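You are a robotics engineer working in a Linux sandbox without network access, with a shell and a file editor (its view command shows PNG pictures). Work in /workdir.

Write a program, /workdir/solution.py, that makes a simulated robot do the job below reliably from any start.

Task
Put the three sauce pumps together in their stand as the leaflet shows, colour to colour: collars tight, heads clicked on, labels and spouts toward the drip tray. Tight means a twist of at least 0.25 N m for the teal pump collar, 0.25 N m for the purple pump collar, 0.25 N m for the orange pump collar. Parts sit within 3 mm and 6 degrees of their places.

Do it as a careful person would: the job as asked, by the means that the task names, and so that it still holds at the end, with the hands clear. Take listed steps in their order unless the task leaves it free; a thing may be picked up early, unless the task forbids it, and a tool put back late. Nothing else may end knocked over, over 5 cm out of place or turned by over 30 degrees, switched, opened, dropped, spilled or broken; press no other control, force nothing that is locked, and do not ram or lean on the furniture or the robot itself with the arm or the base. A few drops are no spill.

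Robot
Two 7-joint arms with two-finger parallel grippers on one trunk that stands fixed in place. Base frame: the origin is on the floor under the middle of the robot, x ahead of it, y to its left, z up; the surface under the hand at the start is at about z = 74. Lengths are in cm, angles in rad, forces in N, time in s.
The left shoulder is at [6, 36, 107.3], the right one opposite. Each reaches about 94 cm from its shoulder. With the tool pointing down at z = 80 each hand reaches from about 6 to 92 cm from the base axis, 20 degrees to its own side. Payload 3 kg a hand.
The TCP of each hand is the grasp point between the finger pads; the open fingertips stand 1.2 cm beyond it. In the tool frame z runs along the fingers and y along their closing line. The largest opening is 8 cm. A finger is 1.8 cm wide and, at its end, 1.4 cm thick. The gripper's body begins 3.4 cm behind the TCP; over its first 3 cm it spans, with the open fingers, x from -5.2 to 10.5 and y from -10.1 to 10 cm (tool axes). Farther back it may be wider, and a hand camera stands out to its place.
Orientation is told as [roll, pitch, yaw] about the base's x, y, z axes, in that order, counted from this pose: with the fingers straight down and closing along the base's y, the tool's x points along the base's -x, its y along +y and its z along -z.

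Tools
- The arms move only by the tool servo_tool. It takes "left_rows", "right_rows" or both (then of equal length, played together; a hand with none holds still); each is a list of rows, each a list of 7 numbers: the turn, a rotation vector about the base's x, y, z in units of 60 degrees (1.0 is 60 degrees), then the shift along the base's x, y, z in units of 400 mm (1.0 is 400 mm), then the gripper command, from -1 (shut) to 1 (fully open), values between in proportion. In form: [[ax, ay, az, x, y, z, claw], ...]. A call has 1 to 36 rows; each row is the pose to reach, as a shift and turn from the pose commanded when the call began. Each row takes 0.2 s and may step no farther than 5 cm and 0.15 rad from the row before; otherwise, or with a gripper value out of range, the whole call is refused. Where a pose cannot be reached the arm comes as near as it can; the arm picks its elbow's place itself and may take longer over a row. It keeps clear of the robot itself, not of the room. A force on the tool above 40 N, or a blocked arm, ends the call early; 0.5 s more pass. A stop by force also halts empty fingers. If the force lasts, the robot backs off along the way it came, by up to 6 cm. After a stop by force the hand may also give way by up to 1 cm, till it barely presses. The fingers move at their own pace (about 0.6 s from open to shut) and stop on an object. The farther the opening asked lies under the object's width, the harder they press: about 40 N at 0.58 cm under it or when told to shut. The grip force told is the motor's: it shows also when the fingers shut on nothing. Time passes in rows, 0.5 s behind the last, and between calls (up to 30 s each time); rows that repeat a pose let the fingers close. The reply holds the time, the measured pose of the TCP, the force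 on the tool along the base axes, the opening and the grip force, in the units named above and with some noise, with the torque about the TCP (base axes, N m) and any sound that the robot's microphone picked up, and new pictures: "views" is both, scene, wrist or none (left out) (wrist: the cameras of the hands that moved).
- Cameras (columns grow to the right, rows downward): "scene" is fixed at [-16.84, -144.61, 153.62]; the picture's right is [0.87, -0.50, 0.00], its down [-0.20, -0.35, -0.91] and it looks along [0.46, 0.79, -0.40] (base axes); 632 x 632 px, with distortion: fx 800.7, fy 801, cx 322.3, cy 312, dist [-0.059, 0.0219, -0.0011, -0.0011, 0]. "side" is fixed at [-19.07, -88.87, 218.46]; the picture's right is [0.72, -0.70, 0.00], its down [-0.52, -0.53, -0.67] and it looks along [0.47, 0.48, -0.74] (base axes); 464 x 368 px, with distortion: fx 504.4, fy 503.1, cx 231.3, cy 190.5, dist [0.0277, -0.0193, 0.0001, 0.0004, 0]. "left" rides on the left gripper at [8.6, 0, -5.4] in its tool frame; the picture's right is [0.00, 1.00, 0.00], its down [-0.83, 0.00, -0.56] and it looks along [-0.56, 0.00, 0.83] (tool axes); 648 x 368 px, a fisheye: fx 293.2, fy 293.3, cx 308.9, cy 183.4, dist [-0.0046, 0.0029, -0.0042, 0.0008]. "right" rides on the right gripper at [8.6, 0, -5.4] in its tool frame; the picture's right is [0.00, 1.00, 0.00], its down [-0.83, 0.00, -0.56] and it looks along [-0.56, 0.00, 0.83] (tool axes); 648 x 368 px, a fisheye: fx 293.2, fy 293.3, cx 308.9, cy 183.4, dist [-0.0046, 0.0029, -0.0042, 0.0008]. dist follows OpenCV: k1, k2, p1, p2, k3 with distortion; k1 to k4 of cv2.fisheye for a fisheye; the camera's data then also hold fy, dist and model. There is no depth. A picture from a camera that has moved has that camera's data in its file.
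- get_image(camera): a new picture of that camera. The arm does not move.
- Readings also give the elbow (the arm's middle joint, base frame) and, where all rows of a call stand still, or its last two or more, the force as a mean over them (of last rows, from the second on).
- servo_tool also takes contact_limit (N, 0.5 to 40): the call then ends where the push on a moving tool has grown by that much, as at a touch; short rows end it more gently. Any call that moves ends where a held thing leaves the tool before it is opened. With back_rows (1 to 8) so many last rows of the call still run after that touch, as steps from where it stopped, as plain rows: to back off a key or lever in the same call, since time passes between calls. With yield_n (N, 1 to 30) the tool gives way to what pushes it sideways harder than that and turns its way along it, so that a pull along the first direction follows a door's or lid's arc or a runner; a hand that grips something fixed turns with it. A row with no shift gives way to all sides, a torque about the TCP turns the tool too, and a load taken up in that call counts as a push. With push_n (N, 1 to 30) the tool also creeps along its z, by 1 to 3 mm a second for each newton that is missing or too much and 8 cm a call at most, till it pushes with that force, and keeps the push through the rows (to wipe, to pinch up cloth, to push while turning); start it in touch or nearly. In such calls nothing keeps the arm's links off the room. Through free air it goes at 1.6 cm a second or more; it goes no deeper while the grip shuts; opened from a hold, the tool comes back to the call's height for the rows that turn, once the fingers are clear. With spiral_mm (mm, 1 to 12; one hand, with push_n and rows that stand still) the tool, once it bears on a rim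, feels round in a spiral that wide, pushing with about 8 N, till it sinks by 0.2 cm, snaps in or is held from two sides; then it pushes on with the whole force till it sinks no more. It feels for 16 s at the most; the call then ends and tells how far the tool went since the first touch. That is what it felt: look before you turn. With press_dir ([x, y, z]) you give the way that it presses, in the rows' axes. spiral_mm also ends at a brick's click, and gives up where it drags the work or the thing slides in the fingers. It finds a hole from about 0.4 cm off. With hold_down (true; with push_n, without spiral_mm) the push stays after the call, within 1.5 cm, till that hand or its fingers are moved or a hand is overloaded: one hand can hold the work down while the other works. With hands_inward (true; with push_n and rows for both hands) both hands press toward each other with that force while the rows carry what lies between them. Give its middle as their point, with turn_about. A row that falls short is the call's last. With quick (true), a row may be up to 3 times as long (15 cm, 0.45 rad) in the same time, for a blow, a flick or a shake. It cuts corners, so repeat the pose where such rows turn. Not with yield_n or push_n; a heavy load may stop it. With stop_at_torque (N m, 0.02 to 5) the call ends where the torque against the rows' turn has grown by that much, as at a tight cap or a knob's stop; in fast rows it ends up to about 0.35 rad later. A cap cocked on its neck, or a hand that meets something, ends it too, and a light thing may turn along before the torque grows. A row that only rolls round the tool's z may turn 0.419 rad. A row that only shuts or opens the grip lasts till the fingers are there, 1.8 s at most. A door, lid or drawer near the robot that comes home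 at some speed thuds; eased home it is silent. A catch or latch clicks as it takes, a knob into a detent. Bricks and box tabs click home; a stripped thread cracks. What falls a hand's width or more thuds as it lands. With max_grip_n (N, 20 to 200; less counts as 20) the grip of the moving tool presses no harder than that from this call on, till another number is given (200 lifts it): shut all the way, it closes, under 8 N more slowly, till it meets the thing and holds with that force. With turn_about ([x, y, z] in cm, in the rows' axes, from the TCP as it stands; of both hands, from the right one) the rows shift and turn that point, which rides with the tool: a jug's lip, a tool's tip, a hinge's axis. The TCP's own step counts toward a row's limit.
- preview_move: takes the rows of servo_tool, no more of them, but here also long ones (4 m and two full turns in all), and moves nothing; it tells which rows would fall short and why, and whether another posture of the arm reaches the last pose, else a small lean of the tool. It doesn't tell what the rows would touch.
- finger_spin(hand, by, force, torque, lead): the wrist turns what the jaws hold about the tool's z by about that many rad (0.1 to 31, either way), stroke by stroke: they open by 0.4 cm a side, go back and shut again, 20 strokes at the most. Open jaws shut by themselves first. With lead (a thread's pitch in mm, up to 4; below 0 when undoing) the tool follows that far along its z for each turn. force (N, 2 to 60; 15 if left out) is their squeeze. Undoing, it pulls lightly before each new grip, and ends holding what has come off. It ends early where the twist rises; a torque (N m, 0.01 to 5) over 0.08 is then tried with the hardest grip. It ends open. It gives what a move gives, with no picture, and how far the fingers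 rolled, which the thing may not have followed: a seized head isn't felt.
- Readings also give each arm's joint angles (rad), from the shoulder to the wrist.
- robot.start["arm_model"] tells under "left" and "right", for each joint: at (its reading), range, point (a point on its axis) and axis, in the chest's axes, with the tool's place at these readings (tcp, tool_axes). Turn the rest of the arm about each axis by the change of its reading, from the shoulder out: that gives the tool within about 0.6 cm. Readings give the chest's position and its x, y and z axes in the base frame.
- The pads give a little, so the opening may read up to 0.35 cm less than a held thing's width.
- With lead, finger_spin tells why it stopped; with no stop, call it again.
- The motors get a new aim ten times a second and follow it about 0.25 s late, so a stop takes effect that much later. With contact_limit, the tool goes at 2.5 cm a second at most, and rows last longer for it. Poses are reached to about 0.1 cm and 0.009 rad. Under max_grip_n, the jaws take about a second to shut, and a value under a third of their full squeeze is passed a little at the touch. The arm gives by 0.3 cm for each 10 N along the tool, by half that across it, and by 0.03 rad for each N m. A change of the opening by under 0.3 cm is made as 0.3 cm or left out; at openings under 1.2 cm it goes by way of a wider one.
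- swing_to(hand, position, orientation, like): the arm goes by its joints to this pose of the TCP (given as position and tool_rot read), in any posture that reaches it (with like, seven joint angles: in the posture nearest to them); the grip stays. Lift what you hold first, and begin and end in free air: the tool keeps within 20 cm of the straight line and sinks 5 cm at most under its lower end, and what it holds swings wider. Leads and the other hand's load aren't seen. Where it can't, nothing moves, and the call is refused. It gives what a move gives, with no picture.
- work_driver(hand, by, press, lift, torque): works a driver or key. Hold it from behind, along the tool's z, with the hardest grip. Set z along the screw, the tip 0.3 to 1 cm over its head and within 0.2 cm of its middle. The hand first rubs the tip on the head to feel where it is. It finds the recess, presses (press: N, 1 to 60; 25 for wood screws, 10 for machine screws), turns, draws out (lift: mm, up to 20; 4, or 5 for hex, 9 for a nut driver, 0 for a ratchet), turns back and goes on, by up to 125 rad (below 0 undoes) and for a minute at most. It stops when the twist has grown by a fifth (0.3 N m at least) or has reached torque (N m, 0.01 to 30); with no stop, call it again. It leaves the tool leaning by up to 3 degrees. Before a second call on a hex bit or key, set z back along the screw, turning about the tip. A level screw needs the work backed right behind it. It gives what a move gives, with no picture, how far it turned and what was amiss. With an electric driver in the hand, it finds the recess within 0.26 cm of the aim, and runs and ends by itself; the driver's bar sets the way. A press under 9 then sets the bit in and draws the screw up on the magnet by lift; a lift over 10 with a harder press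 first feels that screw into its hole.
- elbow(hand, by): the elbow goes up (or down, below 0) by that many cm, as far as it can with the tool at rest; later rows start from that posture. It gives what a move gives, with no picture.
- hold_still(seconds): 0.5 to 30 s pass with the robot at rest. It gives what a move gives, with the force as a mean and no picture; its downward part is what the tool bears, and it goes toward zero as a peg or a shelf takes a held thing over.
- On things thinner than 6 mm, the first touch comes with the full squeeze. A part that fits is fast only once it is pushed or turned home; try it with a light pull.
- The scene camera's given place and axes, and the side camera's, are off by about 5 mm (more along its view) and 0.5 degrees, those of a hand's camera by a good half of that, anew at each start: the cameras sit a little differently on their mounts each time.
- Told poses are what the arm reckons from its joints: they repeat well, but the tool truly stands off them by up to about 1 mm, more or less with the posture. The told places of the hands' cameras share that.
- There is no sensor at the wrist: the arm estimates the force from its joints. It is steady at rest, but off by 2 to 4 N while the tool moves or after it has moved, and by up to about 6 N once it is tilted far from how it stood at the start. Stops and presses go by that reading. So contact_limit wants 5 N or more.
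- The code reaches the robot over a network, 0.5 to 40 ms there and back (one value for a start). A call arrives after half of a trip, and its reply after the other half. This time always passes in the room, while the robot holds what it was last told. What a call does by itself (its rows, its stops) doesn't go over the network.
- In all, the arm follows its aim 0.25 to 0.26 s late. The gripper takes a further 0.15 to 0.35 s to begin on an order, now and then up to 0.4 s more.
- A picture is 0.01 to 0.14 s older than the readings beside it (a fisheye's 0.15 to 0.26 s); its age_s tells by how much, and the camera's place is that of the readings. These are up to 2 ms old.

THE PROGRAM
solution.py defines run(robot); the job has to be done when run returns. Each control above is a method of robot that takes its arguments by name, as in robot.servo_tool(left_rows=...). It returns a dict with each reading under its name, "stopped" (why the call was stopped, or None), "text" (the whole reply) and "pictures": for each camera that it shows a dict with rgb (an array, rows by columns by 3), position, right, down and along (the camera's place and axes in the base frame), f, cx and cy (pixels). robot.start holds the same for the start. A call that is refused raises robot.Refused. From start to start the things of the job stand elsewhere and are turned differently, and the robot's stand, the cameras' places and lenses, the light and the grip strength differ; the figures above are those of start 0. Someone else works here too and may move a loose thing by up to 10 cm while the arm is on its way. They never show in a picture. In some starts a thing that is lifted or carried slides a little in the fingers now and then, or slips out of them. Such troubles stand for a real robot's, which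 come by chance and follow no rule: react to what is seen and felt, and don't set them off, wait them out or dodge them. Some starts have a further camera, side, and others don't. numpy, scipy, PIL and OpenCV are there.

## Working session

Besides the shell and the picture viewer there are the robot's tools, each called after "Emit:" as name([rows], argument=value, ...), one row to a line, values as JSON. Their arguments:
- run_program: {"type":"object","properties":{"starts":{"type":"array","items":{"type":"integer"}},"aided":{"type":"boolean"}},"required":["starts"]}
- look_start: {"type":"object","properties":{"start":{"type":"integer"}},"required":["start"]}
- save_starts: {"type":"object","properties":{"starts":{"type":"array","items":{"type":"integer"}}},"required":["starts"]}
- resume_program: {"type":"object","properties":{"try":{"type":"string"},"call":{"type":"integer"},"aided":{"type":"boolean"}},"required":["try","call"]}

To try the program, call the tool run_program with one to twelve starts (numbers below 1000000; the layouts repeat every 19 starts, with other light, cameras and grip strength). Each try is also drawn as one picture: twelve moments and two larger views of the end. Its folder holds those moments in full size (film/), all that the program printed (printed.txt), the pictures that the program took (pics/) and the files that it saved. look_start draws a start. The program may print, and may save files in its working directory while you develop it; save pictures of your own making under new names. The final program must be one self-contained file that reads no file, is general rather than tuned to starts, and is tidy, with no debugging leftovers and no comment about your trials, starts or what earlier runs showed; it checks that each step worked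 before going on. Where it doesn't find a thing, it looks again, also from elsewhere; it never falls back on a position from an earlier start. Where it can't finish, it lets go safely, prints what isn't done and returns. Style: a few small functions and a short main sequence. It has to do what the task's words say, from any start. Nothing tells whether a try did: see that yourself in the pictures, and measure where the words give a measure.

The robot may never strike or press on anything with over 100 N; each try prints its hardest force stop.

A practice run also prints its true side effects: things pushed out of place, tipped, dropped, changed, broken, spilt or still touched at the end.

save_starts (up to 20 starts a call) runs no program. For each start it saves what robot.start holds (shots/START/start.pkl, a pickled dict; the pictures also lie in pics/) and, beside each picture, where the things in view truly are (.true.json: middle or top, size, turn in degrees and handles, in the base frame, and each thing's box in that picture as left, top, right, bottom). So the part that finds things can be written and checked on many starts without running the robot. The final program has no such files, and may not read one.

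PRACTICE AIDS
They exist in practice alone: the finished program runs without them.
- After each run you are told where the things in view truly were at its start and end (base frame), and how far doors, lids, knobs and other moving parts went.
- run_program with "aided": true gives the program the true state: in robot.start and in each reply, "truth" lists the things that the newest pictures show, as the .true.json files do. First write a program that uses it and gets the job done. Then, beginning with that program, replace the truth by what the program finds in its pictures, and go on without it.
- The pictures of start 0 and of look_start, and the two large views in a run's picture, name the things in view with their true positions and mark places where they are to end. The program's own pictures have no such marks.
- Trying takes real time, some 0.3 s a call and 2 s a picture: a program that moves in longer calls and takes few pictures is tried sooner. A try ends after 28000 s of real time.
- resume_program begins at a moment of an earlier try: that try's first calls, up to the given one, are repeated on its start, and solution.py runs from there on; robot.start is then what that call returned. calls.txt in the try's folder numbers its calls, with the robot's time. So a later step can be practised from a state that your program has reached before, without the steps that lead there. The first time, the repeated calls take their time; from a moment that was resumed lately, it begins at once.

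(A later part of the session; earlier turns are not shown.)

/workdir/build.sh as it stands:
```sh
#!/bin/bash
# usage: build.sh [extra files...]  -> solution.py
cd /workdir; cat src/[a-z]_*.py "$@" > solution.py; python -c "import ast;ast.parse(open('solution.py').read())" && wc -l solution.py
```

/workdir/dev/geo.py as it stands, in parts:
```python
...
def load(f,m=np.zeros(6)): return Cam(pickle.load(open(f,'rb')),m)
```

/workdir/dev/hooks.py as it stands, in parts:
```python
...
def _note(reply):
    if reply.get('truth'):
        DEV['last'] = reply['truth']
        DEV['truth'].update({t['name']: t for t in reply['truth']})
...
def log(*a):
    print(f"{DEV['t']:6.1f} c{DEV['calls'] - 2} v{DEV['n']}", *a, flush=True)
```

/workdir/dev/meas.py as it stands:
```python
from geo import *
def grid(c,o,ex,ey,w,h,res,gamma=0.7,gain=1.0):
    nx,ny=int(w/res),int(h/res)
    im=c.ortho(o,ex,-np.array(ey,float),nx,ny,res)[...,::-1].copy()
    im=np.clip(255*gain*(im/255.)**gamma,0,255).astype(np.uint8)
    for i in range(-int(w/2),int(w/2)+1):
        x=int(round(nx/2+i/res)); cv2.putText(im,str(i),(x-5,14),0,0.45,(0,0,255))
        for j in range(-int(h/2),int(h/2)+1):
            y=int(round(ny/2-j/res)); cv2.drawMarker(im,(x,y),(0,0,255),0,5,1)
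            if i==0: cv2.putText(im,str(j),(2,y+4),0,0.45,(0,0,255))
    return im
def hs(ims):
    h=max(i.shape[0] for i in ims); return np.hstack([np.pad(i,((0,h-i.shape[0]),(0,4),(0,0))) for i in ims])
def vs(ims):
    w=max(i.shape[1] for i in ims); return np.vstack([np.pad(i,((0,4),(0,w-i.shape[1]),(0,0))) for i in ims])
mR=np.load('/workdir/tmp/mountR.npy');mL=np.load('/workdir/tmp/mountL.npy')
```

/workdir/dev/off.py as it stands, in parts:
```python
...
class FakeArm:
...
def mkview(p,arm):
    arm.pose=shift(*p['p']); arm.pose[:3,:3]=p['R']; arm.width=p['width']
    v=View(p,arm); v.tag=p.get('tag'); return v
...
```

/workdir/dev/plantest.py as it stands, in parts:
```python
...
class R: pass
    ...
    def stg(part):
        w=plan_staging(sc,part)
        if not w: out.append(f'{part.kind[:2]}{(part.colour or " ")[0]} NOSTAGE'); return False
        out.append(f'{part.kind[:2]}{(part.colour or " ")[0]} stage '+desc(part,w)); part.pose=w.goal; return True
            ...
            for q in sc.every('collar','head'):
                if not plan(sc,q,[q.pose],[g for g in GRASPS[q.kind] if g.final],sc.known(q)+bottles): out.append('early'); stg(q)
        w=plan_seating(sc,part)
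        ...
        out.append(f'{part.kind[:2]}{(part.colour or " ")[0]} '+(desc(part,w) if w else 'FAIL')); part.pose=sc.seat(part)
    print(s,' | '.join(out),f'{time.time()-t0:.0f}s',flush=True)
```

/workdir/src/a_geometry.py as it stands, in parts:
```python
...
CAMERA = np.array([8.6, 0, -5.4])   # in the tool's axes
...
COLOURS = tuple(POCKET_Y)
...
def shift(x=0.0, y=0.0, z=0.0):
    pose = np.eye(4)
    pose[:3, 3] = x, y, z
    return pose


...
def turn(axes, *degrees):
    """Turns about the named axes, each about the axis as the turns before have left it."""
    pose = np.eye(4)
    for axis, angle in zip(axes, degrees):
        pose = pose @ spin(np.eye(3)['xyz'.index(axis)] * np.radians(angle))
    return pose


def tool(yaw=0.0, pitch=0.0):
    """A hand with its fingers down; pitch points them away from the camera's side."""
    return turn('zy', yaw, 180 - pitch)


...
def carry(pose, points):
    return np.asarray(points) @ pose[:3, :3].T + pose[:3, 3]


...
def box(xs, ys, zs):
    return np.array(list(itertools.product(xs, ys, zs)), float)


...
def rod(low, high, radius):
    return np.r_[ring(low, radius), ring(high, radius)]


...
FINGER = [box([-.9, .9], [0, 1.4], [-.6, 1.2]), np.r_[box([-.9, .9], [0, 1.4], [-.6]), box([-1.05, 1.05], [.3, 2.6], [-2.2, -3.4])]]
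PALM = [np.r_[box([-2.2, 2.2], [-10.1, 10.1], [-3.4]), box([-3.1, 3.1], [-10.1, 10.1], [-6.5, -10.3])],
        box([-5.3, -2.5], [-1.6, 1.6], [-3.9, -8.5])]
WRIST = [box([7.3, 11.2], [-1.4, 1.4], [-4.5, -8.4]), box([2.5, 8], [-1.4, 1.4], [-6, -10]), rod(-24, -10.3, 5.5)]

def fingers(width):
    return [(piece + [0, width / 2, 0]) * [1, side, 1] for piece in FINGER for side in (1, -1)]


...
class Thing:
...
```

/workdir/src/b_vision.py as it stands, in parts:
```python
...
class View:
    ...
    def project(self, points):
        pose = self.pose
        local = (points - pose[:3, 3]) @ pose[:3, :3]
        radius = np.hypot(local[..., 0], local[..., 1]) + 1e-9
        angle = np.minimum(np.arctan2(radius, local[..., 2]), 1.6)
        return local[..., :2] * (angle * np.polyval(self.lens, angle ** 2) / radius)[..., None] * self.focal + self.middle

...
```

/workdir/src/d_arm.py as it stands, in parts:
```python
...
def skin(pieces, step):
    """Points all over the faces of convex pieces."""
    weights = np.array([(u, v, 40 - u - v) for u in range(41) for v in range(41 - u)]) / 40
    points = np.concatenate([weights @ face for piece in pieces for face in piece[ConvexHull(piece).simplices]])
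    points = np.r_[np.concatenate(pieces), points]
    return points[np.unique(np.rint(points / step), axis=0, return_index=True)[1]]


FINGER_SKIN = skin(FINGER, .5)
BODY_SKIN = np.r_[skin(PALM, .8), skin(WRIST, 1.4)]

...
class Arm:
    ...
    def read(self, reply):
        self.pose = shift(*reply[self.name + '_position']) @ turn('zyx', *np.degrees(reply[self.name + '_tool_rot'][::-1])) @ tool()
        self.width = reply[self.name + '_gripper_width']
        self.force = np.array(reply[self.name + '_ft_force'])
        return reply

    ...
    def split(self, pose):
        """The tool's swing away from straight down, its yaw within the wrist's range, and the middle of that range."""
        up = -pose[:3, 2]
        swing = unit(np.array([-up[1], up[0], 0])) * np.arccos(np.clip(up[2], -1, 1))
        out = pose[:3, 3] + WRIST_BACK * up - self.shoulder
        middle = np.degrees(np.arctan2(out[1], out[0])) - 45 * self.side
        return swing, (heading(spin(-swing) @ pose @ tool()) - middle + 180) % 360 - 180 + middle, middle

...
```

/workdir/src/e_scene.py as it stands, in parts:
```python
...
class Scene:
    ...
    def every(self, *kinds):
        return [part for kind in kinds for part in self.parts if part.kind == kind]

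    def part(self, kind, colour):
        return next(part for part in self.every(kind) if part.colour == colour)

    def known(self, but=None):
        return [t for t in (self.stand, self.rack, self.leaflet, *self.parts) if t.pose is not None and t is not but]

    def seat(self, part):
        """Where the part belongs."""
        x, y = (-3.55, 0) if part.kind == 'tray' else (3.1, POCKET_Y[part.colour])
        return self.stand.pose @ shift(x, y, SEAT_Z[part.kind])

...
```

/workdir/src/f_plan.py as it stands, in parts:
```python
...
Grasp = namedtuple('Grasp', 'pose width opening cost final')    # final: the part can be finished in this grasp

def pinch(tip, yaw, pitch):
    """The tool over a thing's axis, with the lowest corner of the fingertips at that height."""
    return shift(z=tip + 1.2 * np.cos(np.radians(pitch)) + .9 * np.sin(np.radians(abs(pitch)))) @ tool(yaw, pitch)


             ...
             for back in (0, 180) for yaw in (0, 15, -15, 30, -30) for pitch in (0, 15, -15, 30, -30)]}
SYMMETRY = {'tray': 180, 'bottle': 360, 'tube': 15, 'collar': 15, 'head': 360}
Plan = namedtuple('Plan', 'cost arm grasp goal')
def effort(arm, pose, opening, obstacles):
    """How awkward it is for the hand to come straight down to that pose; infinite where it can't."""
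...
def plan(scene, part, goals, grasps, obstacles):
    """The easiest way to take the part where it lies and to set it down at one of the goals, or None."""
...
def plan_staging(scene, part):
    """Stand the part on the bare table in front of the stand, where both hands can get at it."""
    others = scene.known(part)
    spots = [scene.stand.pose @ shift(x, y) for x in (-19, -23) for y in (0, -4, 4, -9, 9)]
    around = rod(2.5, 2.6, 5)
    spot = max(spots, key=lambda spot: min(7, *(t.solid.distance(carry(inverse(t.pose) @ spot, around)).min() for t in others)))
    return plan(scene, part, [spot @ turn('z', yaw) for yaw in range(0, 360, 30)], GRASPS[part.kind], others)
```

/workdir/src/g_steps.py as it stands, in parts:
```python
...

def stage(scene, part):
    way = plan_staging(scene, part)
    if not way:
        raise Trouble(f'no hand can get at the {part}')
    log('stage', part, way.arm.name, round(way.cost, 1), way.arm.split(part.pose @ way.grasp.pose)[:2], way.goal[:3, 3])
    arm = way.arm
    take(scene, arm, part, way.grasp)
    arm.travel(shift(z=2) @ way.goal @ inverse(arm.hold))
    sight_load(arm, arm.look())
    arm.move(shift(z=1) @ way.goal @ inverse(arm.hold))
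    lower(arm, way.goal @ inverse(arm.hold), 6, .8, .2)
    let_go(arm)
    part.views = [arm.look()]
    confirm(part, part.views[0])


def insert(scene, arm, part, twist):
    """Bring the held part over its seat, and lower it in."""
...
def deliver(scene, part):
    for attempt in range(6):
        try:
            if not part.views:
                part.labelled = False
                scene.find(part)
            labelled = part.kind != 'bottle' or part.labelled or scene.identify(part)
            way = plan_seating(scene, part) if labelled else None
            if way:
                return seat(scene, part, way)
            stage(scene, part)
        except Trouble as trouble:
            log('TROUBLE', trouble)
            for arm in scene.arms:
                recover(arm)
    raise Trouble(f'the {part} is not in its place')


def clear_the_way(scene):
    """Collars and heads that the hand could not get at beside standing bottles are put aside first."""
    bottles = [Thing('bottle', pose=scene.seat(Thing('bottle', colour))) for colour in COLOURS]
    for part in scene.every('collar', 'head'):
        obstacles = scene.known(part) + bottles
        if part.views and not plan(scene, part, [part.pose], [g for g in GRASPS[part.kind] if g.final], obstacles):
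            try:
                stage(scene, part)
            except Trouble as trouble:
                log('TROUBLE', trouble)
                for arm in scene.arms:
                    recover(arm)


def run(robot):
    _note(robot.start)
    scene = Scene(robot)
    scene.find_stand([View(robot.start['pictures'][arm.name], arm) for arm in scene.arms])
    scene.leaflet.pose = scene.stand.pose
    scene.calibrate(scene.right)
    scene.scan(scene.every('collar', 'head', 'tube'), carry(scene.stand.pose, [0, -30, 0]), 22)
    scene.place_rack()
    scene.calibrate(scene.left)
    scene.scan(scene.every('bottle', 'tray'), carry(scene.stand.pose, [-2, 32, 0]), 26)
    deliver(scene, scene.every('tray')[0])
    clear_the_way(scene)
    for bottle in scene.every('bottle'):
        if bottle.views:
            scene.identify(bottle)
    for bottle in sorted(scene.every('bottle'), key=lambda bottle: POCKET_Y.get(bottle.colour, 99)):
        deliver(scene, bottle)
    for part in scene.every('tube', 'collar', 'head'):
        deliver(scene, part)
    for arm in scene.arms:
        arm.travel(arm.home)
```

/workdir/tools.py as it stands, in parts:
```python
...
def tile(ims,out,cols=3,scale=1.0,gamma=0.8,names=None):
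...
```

```bash
cd /workdir; python - <<'E'
import pickle,numpy as np
for s in range(19):
    T=pickle.load(open(f'data/truth{s}.pkl','rb'))
    S=np.array(T['pump stand']['centre']); R=np.array(T['orange pump tube']['centre'])
    out=[]
    for k in ('collar','head'):
        for c in ('orange','purple','teal'):
            t=T[f'{c} pump {k}']; p=np.array(t['centre'])
            if k=='head':
                a=np.radians(t['yaw']-90); p=p-2.35*np.array([np.cos(a),np.sin(a),0])
            out.append('%s%s %5.1f,%5.1f'%(k[0],c[0],p[0]-R[0],p[1]-R[1])+(' T%d'%t['tilt'] if t['tilt']>2 else '')+(' y%d'%(t['yaw']+90) if k=='head' else ''))
    print(s,S[:2],(R-S)[:2].round(1),' | '.join(out))
E
grep -n "" dev/st1.py | head -5; ls runs/00[2-6]*/ | head -60
```

```text
0 [67. -9.] [ 10.8 -30. ] co  -7.1,  6.5 | cp -10.1, -8.4 | ct  -8.0,  0.0 | ho -16.4, -7.8 y0 | hp -19.3, -0.1 y-42 | ht -16.5,  7.8 y0
1 [67.  6.] [ 10.8 -30. ] co  -5.5, 12.8 T31 | cp  -6.7, -8.3 | ct  -8.0,  0.0 | ho -16.5, -7.8 y0 | hp -19.0,  3.2 y154 | ht -16.5,  7.8 y0
2 [67.  6.] [ 10.8 -30. ] co  -9.0, 13.0 T28 | cp  -8.0, -7.8 | ct  -5.9,  0.2 | ho -16.8, -5.7 y102 | hp -18.4,  0.9 y173 | ht -16.4, 10.0 y116
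3 [72. -4.] [ 10.8 -30. ] co  -9.6, 12.7 T38 | cp -16.6,-13.2 T25 | ct  -9.6,-10.7 | ho -16.5, -7.8 y0 | hp -18.8,  2.6 y124 | ht  -7.5,  3.9 y88
4 [67.  1.] [ 10.8 -30. ] co -13.2, 12.7 T35 | cp  -5.2, -6.0 | ct  -6.3,  9.0 | ho -16.5, -7.8 y0 | hp -17.9, -1.5 y260 | ht -12.3,-10.6 y90
5 [67. -4.] [ 10.8 -30. ] co -11.2, 11.9 | cp  -9.8, -9.7 | ct  -8.0,  0.0 | ho  -9.8,  6.3 y177 | hp -20.4, -1.0 y206 | ht -16.5,  7.8 y0
6 [67. -4.] [ 10.8 -30. ] co  -5.4, 12.6 T39 | cp  -8.0, -7.8 | ct -11.2,  0.5 | ho -14.0, -8.1 y0 | hp -16.5,  0.0 y0 | ht -14.6, 12.9 T92 y-77
7 [67. -4.] [ 10.8 -30. ] co -11.2,  7.8 | cp  -7.4,-10.3 | ct  -8.4, -3.1 | ho -16.4, -7.8 y0 | hp -20.1, -0.3 y174 | ht -16.5,  7.8 y0
8 [67.  6.] [ 10.8 -30. ] co  -9.7, 12.7 T33 | cp -10.9, -8.2 | ct  -9.6,  4.4 | ho -16.5, -7.8 y0 | hp -16.5,  0.0 y0 | ht -16.5, 12.1 y79
9 [67.  6.] [ 10.9 -30.6] co  -8.1,  7.7 | cp  -6.7,-10.5 | ct -10.4, -4.1 | ho -16.6, -7.9 y0 | hp -16.6, -0.1 y0 | ht -16.6, 12.8 y177
10 [72.  1.] [ 10.8 -30.1] co  -8.6, 12.8 T27 | cp -10.6, -9.2 | ct  -8.0, -2.1 | ho -16.3, -8.3 y2 | hp -16.6, -0.5 y2 | ht -14.2,  5.4 y-57
11 [72. -4.] [ 10.8 -30. ] co  -9.0,  8.1 | cp -10.8, -8.5 | ct  -8.0,  0.0 | ho -16.5, -7.8 y0 | hp -16.5,  0.0 y0 | ht -15.4,  8.8 y17
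12 [67.  1.] [ 10.8 -30. ] co -14.7, 13.1 T27 | cp  -9.5,-12.7 T34 | ct  -5.1,  1.2 | ho -16.5, -7.8 y0 | hp -19.2, -2.6 y257 | ht -16.5,  7.8 y0
13 [67.  1.] [ 10.8 -30. ] co -10.3, 13.0 T27 | cp  -5.6, -8.3 | ct  -6.2, -0.9 | ho -14.5, -6.8 y28 | hp -16.5,  0.0 y0 | ht -16.5,  7.8 y0
14 [67. -9.] [ 10.8 -30. ] co -10.6, 10.4 | cp -11.0,-11.1 | ct  -5.9, -0.7 | ho -16.4, -7.8 y0 | hp -16.6, -2.5 y-44 | ht -16.5,  7.8 y0
15 [67.  6.] [ 10.8 -30. ] co  -8.6, 11.0 | cp  -8.0, -7.8 | ct -12.1,  1.8 | ho -14.9,-11.3 y57 | hp -18.0,  1.4 y-86 | ht -14.8, 11.0 y6
16 [67.  6.] [ 10.7 -27.4] co  -7.3, 10.0 | cp  -7.9,-12.9 T26 | ct -11.1, -0.8 | ho -13.7, -8.1 y50 | hp -16.6,  0.6 y-2 | ht -13.1,  9.9 y-1
17 [67.  6.] [ 10.8 -30. ] co  -6.5, 10.5 | cp -10.0, -7.7 | ct  -8.7,  1.4 | ho -16.5, -7.8 y0 | hp -16.5,  0.0 y0 | ht -16.5,  7.8 y0
18 [67.  6.] [ 10.8 -30. ] co  -9.3,  9.4 | cp  -8.0, -7.8 | ct  -8.0,  0.0 | ho -16.5, -7.8 y0 | hp -16.5,  0.0 y0 | ht -16.5,  7.8 y0
1:import sys; sys.path.insert(0,'dev')
2:from geo import *
3:rows={}
4:for s in range(19):
5:    P=pickle.load(open(f'data/survey{s}.pkl','rb'))
runs/002_start7/:
pics

runs/003_start0/:
calls.txt
film
film.png
pics
printed.txt
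solution.py

runs/004_start0/:
bot0.pkl
bot1.pkl
calls.txt
film
film.png
leaf0.pkl
leaf1.pkl
leaf2.pkl
leaf3.pkl
leaf4.pkl
leaf5.pkl
leaf6.pkl
leaf7.pkl
parts0.pkl
pics
printed.txt
rack0.pkl
solution.py
stand0.pkl
stand1.pkl
stand2.pkl
tray0.pkl

runs/005_start0/:
bot0.pkl
bot1.pkl
bot2.pkl
bot3.pkl
bot4.pkl
bot5.pkl
calls.txt
col0.pkl
col1.pkl
film
film.png
grip0.pkl
grip1.pkl
grip2.pkl
grip3.pkl
head0.pkl
head1.pkl
head2.pkl
pics
printed.txt
sL0.pkl
sL1.pkl
sL2.pkl
sL3.pkl
```

```bash
cd /workdir; ls runs/014_start41/film runs/005_start0 | tr '\n' ' '; python - <<'E'
import cv2,glob,sys
sys.path.insert(0,'/workdir'); from tools import tile
fs=sorted(glob.glob('/workdir/runs/014_start41/film/*'))
ims=[cv2.imread(f)[...,::-1] for f in fs]; print([i.shape for i in ims])
tile(ims[:12],'/workdir/tmp/a.png',cols=4,scale=.7)
E
```

```text
runs/005_start0: bot0.pkl bot1.pkl bot2.pkl bot3.pkl bot4.pkl bot5.pkl calls.txt col0.pkl col1.pkl film film.png grip0.pkl grip1.pkl grip2.pkl grip3.pkl head0.pkl head1.pkl head2.pkl pics printed.txt sL0.pkl sL1.pkl sL2.pkl sL3.pkl sL4.pkl sL5.pkl sL6.pkl sR0.pkl sR1.pkl sR2.pkl sR3.pkl sR4.pkl sR5.pkl sR6.pkl self0.pkl self3.pkl solution.py tray0.pkl tray1.pkl tray2.pkl tray3.pkl tube0.pkl tube1.pkl tube2.pkl tube3.pkl  runs/014_start41/film: 00_0s.png 01_7s.png 02_15s.png 03_21s.png 04_28s.png 05_35s.png 06_45s.png 07_52s.png 08_59s.png 09_66s.png 10_73s.png 11_73s.png [(400, 640, 3), (400, 640, 3), (400, 640, 3), (400, 640, 3), (400, 640, 3), (400, 640, 3), (400, 640, 3), (400, 640, 3), (400, 640, 3), (400, 640, 3), (400, 640, 3), (400, 640, 3)]
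```

View /workdir/tmp/a.png

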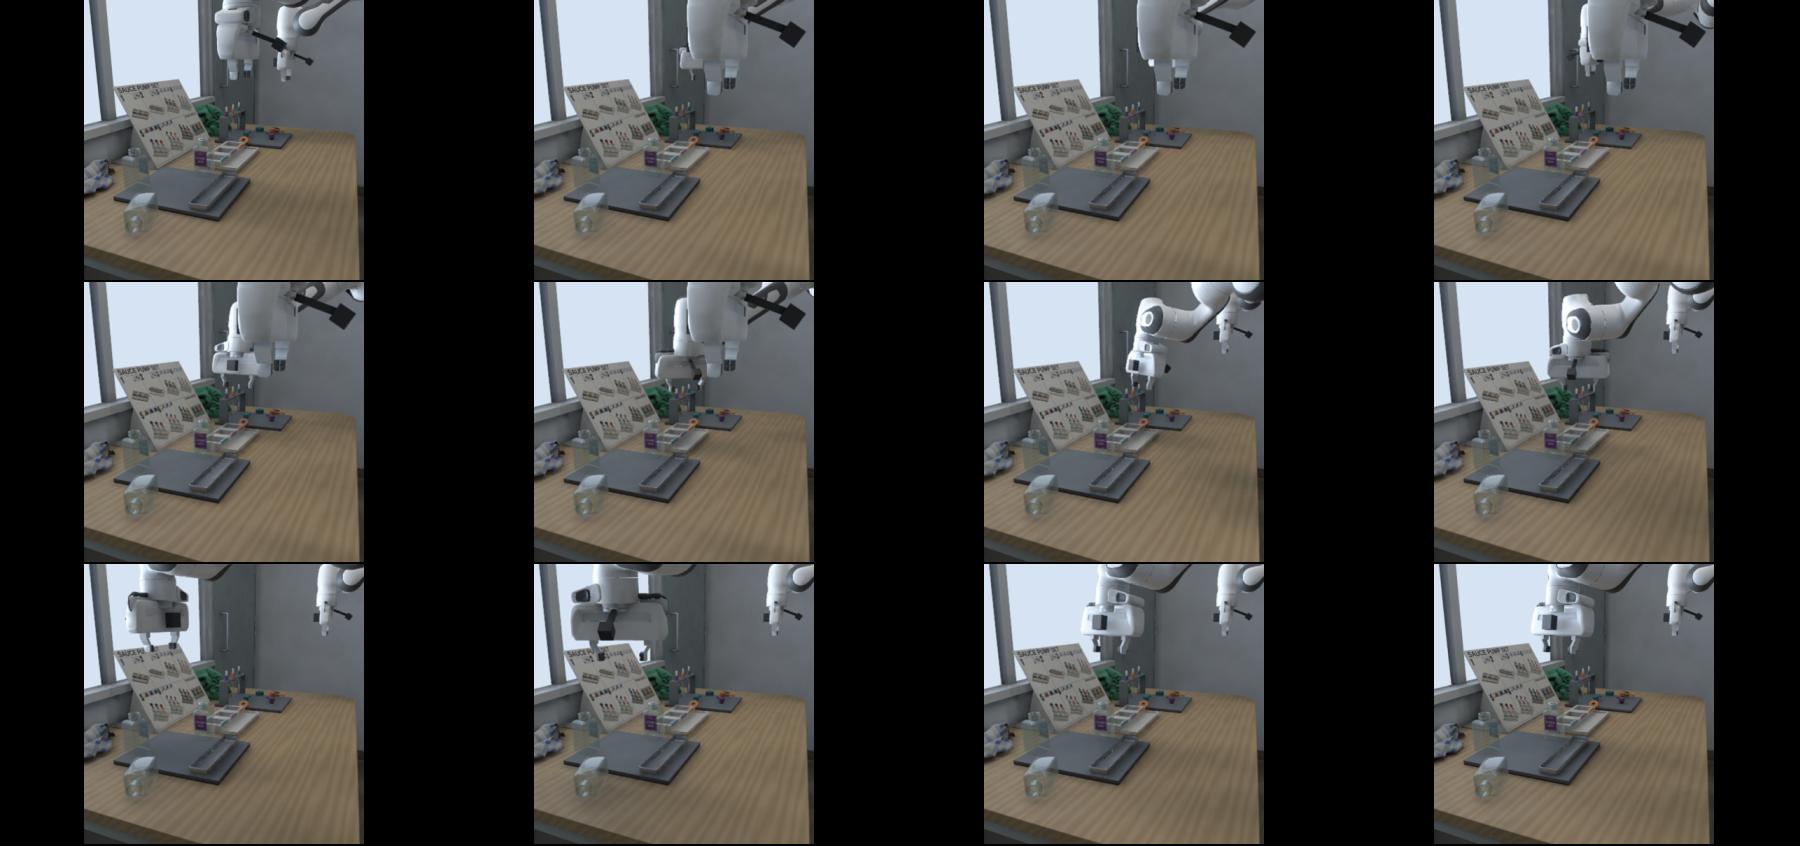

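```bash
cd /workdir; python - <<'E'
import cv2,glob,sys,pickle
sys.path.insert(0,'/workdir'); from tools import tile
fs=sorted(glob.glob('/workdir/runs/014_start41/film/*'))
ims=[cv2.imread(f)[...,::-1] for f in fs]
c=[ims[1][0:170,300:520],ims[6][30:200,270:490],ims[7][30:200,250:470],ims[9][0:170,150:370],ims[4][30:200,250:470],ims[0][0:170,280:500]]
tile(c,'/workdir/tmp/a.png',cols=3,scale=2.7)
for n in ('self0','self3'):
    p=pickle.load(open(f'runs/005_start0/{n}.pkl','rb')); print(p['rgb'].shape,p['p'])
E
grep -n "self" dev/ex2.py dev/ex3.py
```

```text
(368, 648, 3) [ 58.61 -27.2   82.64]
(368, 648, 3) [ 58.61 -27.2   82.64]
dev/ex2.py:37:    H.grip(3); shot(L,'grip1'); shot(H,'self3'); print(H.width)
dev/ex2.py:38:    H.grip(0); shot(L,'grip2'); shot(H,'self0'); print(H.width)
```

View /workdir/tmp/a.png

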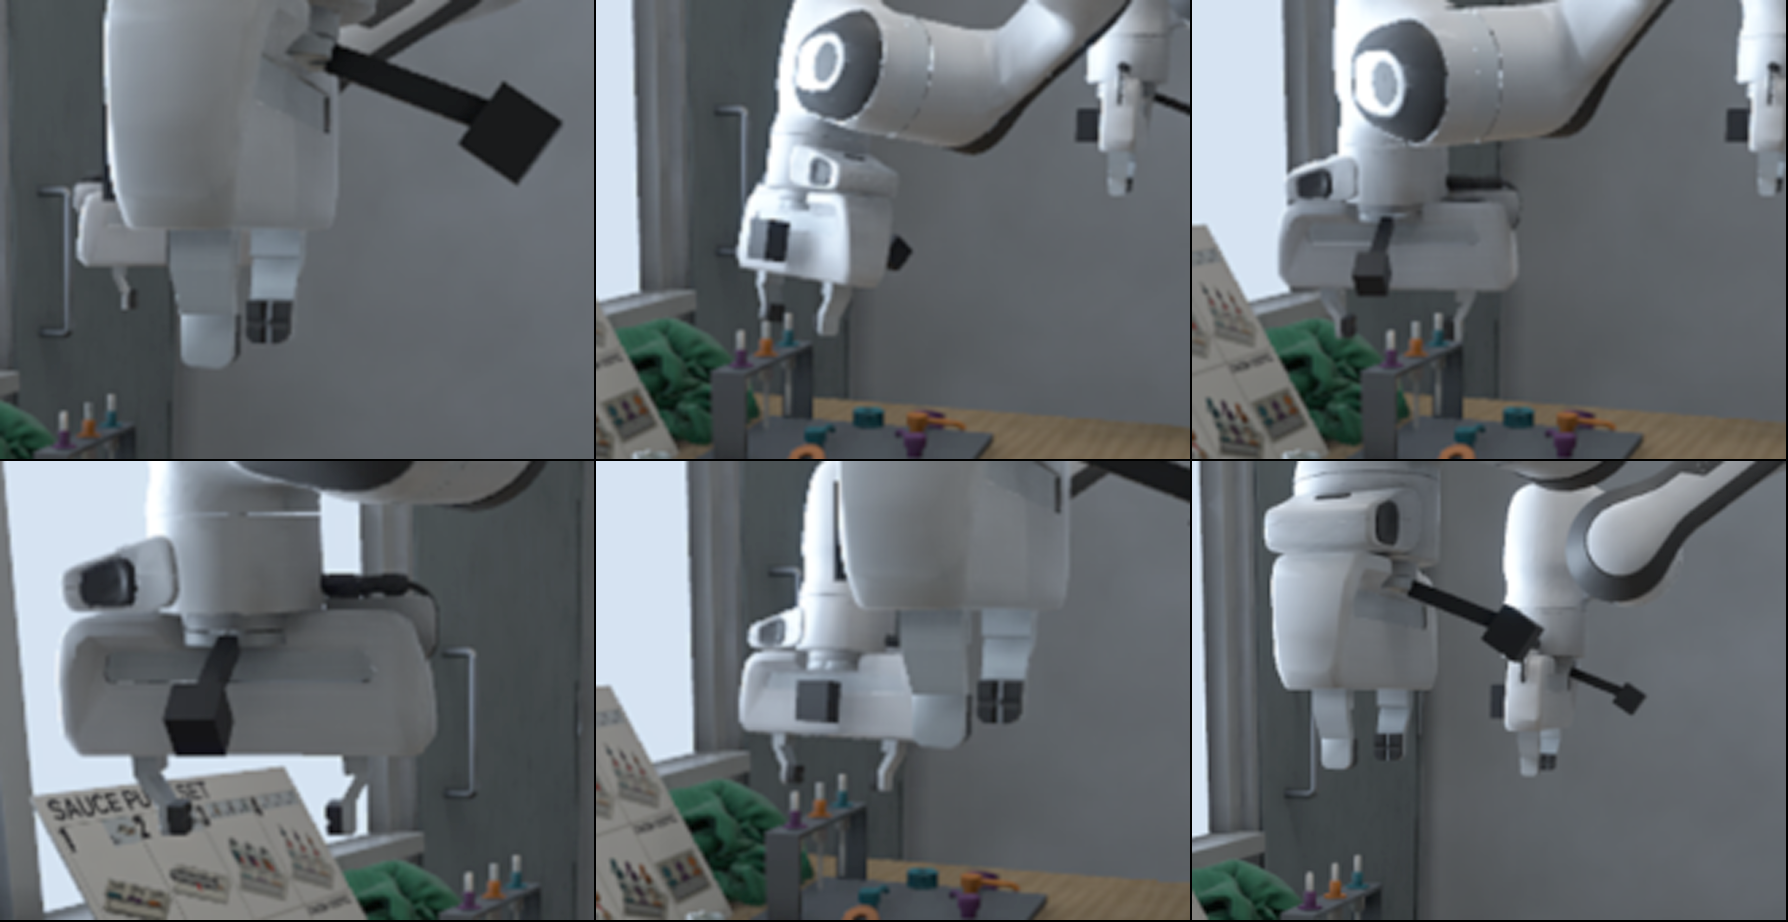

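```bash
cd /workdir; sed -n 28,41p dev/ex2.py; python - <<'E'
exec(open('/workdir/dev/off.py').read())
ims=[]
q=pickle.load(open('runs/005_start0/self0.pkl','rb')); H=shift(*q['p']); H[:3,:3]=q['R']; print(q['R'].round(2))
cam=carry(shift(*CAMERA)@turn('y',-34.2),box([-1.25,1.25],[-1.25,1.25],[0,-2.5]))
for n in ('grip0','grip3'):
    p=pickle.load(open(f'runs/005_start0/{n}.pkl','rb')); v=mkview(p,FakeArm())
    im=cv2.resize(v.rgb,None,fx=3,fy=3,interpolation=cv2.INTER_CUBIC)
    for piece in PALM+[cam]+WRIST[1:]:
        uv=(v.project(carry(H,piece))+.5)*3-.5
        cv2.polylines(im,[cv2.convexHull(uv.astype(np.int32))],True,(0,255,0),1)
    ims.append(im[:800,450:1400])
tile(ims,'tmp/a.png',cols=2)
E
```

```text
        L.move(L.p+[0,0,5])
        L.look([67.3,24.1,82],d,yaw,pitch,off=-5); shot(L,f'bot{i}')
    L.move([55,24,105],tool())
    for i,(yaw,pitch,d) in enumerate([(21,-20,18),(21,15,18),(-69,0,20),(100,0,20)]):
        L.look([56.4,25.3,76],d,yaw,pitch,off=-8); shot(L,f'tray{i}')
    # look at the right gripper with the left camera
    L.move([45,25,110],tool())
    H.move([55,-8,100],tool(90))
    L.look([55,-8,102],22,-90,45,off=-15); shot(L,'grip0'); print(H.p,L.p)
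    H.grip(3); shot(L,'grip1'); shot(H,'self3'); print(H.width)
    H.grip(0); shot(L,'grip2'); shot(H,'self0'); print(H.width)
    H.grip(8)
    L.look([55,-8,104],32,-90,45,off=-15)
    H.move([55,-8,100],tool(0)); shot(L,'grip3')
[[-0.06  1.    0.01]
 [ 0.91  0.06 -0.41]
 [-0.41 -0.02 -0.91]]
```

View /workdir/tmp/a.png

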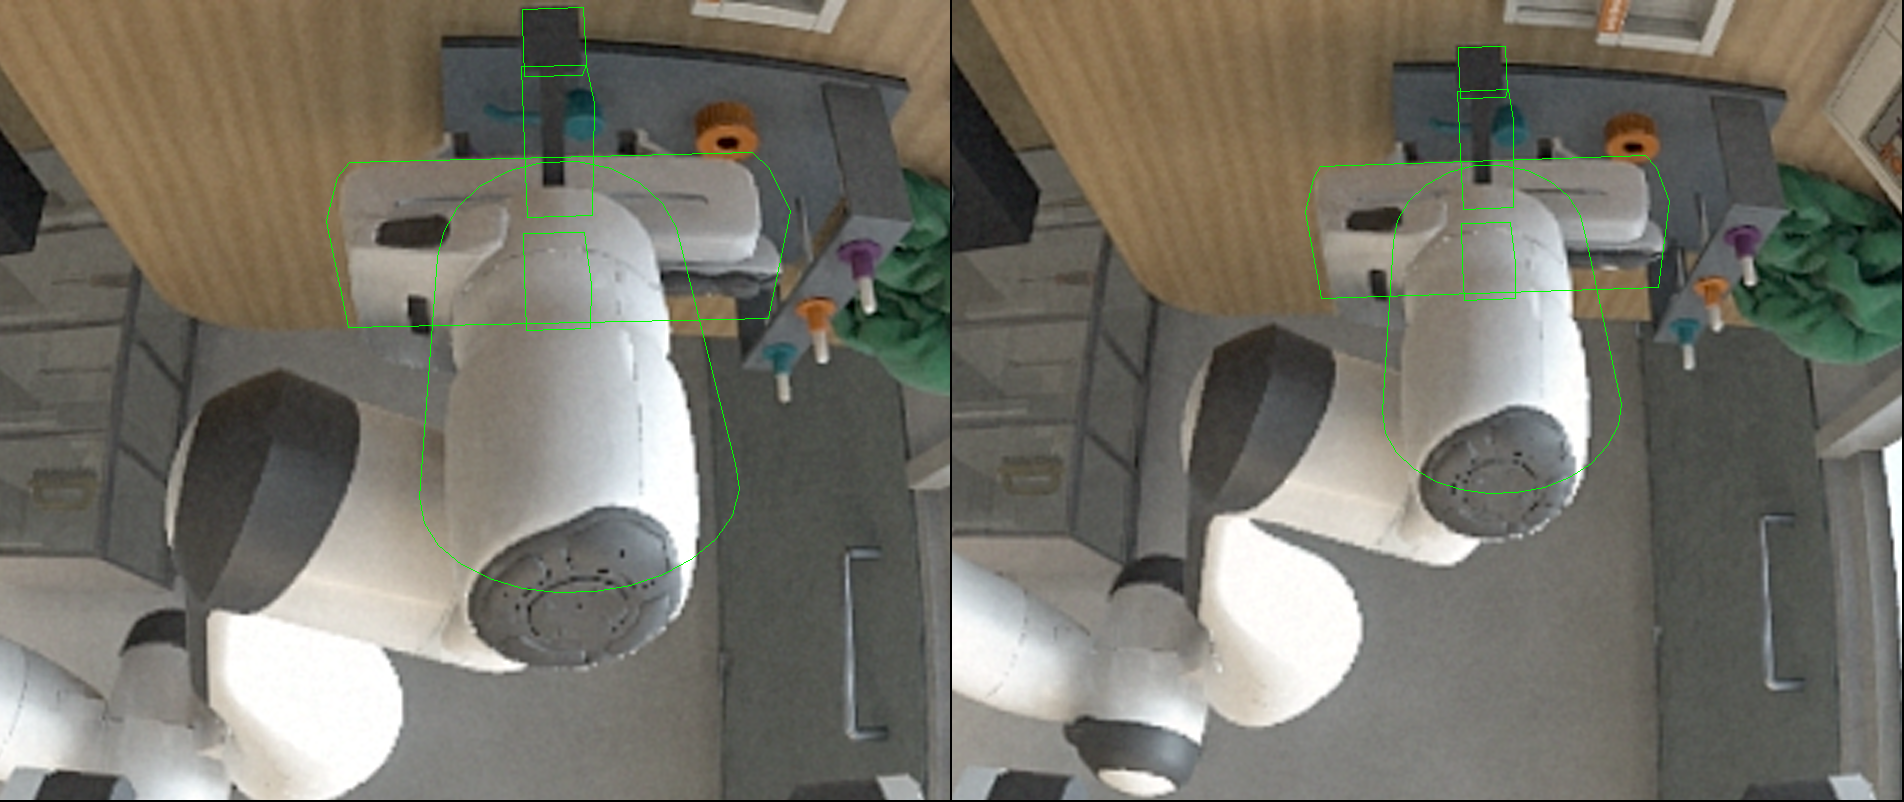

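```bash
cd /workdir; python - <<'E'
p='/workdir/src/a_geometry.py'; s=open(p).read()
old=s[s.index("PALM = ["):s.index("\n\ndef fingers")]
new='''PALM = [np.r_[box([-2.1, 2.1], [-10.2, 10.2], [-3.4, -10.3]), box([-3.2, 3.2], [-3, 3], [-8, -10.3])],
        box([-5.2, -2], [-1.6, 1.6], [-4.3, -8]), box([2, 9], [-.6, .6], [-6.2, -9.8]),
        carry(shift(*CAMERA) @ turn('y', -34), box([-1.25, 1.25], [-1.25, 1.25], [0, -2.5]))]
WRIST = [rod(-27, -10.3, 4.7), box([-3.5, 3.5], [-10, 10], [-11, -15.5])]
'''
s=s.replace(old,new); open(p,'w').write(s)
p='/workdir/src/d_arm.py'; s=open(p).read()
s=s.replace("skin(PALM, .8), skin(WRIST, 1.4)","skin(PALM, .8), skin(WRIST, 1.6)"); open(p,'w').write(s)
p='/workdir/src/f_plan.py'; s=open(p).read()
old=s[s.index("def pinch("):s.index("SYMMETRY =")]
new='''def pinch(tip, yaw, pitch, aside=0.0):
    """The tool over a thing's axis, or that far to the camera's side of it, with the fingertips at that height."""
    height = tip + 1.2 * np.cos(np.radians(pitch)) + .9 * np.sin(np.radians(abs(pitch)))
    return turn('z', yaw) @ shift(-aside, 0, height) @ tool(0, pitch)


GRASPS = {
    'tray': [Grasp(turn('z', wall) @ shift(-2.3, y) @ pinch(.68, yaw, 0), .1, 2.4, abs(y), True)
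             for wall in (0, 180) for y in (0, 2, -2, 4, -4) for yaw in (90, -90)],
    'bottle': [Grasp(shift(z=7.9) @ tool(yaw, pitch), 5.2, 6.6, abs(pitch) / 40 + (yaw != 0) * .3, True)
               for yaw in range(0, 360, 90) for pitch in (0, 10, -10, 20, -20, 30, -30, 45, -45, 55, -55, 65, -65)],
    'tube': [Grasp(pinch(.45, yaw, pitch), 1.3, 3.0, abs(pitch) / 30, True)
             for yaw in range(0, 360, 15) for pitch in (0, 10, 20, 30, 45, -45, 60)],
    'collar': [Grasp(pinch(1.2 if pitch == 0 else .8, yaw, pitch, aside), 3.9, 5.2, abs(pitch) / 30 + aside, pitch == aside == 0)
               for yaw in range(0, 360, 15)
               for pitch, aside in ((0, 0), (12, 0), (12, .4), (20, 0), (20, .4), (28, 0), (28, .4), (-15, 0), (-30, 0), (-45, 0), (45, 0))],
    'head': [Grasp(pinch(1.2 if pitch == 0 else 1, back + side * yaw, pitch, aside * (1 if back else -1)), 2.55, 4.0,
                   abs(pitch) / 30 + yaw / 60 + 2 * aside, pitch == aside == 0)
             for back in (0, 180) for yaw, aside in ((0, 0), (15, 0), (30, 0), (45, .25), (62, .75)) for side in (1, -1)
             for pitch in (0, 12, 22, -15, -30)]}
'''
s=s.replace(old,new)
s+='''

def hemmed_in(scene, part):
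    """Whether the hands could hardly get at a loose collar or head once the bottles stand in the stand."""
    later = [Thing(kind, colour, scene.seat(Thing(kind, colour))) for kind in ('bottle', 'tube') for colour in COLOURS]
    obstacles = later + [thing for thing in scene.known(part) if thing.kind not in ('bottle', 'tube')]
    return min(grasp.cost + effort(arm, part.pose @ grasp.pose, grasp.opening, obstacles)
               for arm in scene.arms for grasp in GRASPS[part.kind]) > 3.5
'''
open(p,'w').write(s)
p='/workdir/dev/plantest.py'; s=open(p).read()
s=s.replace("if not plan(sc,q,[q.pose],[g for g in GRASPS[q.kind] if g.final],sc.known(q)+bottles): out.append('early'); stg(q)","if hemmed_in(sc,q): out.append('early'); stg(q)")
s=s.replace("print(s,' | '.join(out)","out=[o for o in out if 'stage' in o or 'FAIL' in o or 'NOS' in o or o=='early' or float(o.split()[-1][1:].split('(')[0])>5]\n    print(s,' | '.join(out)")
open(p,'w').write(s)
E
export OMP_NUM_THREADS=1 OPENBLAS_NUM_THREADS=1; (python dev/plantest.py 'range(0,10)' > tmp/o1 2>&1 &  python dev/plantest.py 'range(10,19)' > tmp/o2 2>&1; wait); cat tmp/o1 tmp/o2
```

```text
0 tr  l5.2(-69/0>-90/0) | boo l5.3(10/30>-180/30) | bop l7.6(-197/0>-90/0) | coo stage r2.8(-9/12>45/12) 10s
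1 early | coo stage r3.8(105/31>75/0) | cop stage r2.6(6/12>60/12) | cot stage r1.6(-0/0>60/0) 13s
2 early | coo stage r2.3(90/28>60/0) | cot stage r3.3(7/20>60/20) 11s
3 early | coo stage r3.2(90/26>60/12) | early | het stage r11.6(150/30>92/30) | boo l6.8(90/45>0/45) | cot stage r1.3(11/0>60/0) 10s
4 coo stage r3.3(90/7>60/28) | cop stage r3.7(20/20>60/20) | cot stage r4.2(-43/20>60/20) | het r5.5(60/0>-30/0) 12s
5 boo l5.9(-96/10>0/10) 8s
6 early | coo stage r6.2(-76/25>75/15) | early | het NOSTAGE | boo l7.8(90/35>-0/55) | het NOSTAGE | het FAIL 8s
7 bop l7.6(90/45>0/45) | bot l15.6(-90/42>-180/20) 8s
8 early | coo stage r2.7(90/33>60/0) | cot stage r1.3(24/0>60/0) 12s
9 cop stage r2.5(3/12>75/12) | cot stage r1.2(13/0>75/0) 12s
10 tr  l5.5(-83/0>-90/0) | early | coo stage r2.7(105/27>45/0) | tut r5.2(17/20>30/20) | cot stage r1.7(1/0>60/0) | het stage r1.8(123/0>60/0) 12s
11 boo stage l4.1(-186/10>-60/10) | cot stage r1.6(0/0>60/0) | het stage r1.2(17/0>60/0) 13s
12 cot stage r3.8(3/20>60/20) 10s
13 early | coo stage r2.1(90/27>60/0) | cop stage r3.3(14/20>60/20) | cot stage r3.1(8/20>75/20) 13s
14 boo l5.9(-96/30>-90/30) | cot stage r3.2(-5/20>45/20) 10s
15 cot stage r1.2(25/0>60/0) 12s
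16 coo r8.8(-44/0>45/0) | cot stage r1.2(23/0>60/0) 11s
17 coo stage r3.7(-48/12>75/12) | cot stage r1.4(14/0>60/0) 11s
18 cot stage r1.6(-0/0>60/0) 10s
```

```bash
cd /workdir; python - <<'E'
p='/workdir/src/g_steps.py'; s=open(p).read()
s=s.replace('''def stage(scene, part):
    way = plan_staging(scene, part)
    if not way:''','''def stage(scene, part, way):
    if not way:''')
s=s.replace('''            if way:
                return seat(scene, part, way)
            stage(scene, part)
''','''            detour = plan_staging(scene, part) if not way or way.cost > 5.5 else None
            if way and not (detour and detour.cost < way.cost - 1.5):
                return seat(scene, part, way)
            stage(scene, part, detour)
''')
old=s[s.index("    bottles = [Thing('bottle', pose=scene.seat"):s.index("            except Trouble as trouble:\n                log('TROUBLE', trouble)\n                for arm")]
s=s.replace(old,'''    for part in scene.every('collar', 'head'):
        if part.views and hemmed_in(scene, part):
            try:
                stage(scene, part, plan_staging(scene, part))
''')
s=s.replace("def run(robot):\n    _note(robot.start)\n","def run(robot):\n    _note(robot.start)\n")
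open(p,'w').write(s)
E
./build.sh dev/hooks.py
```

```text
1126 solution.py
```

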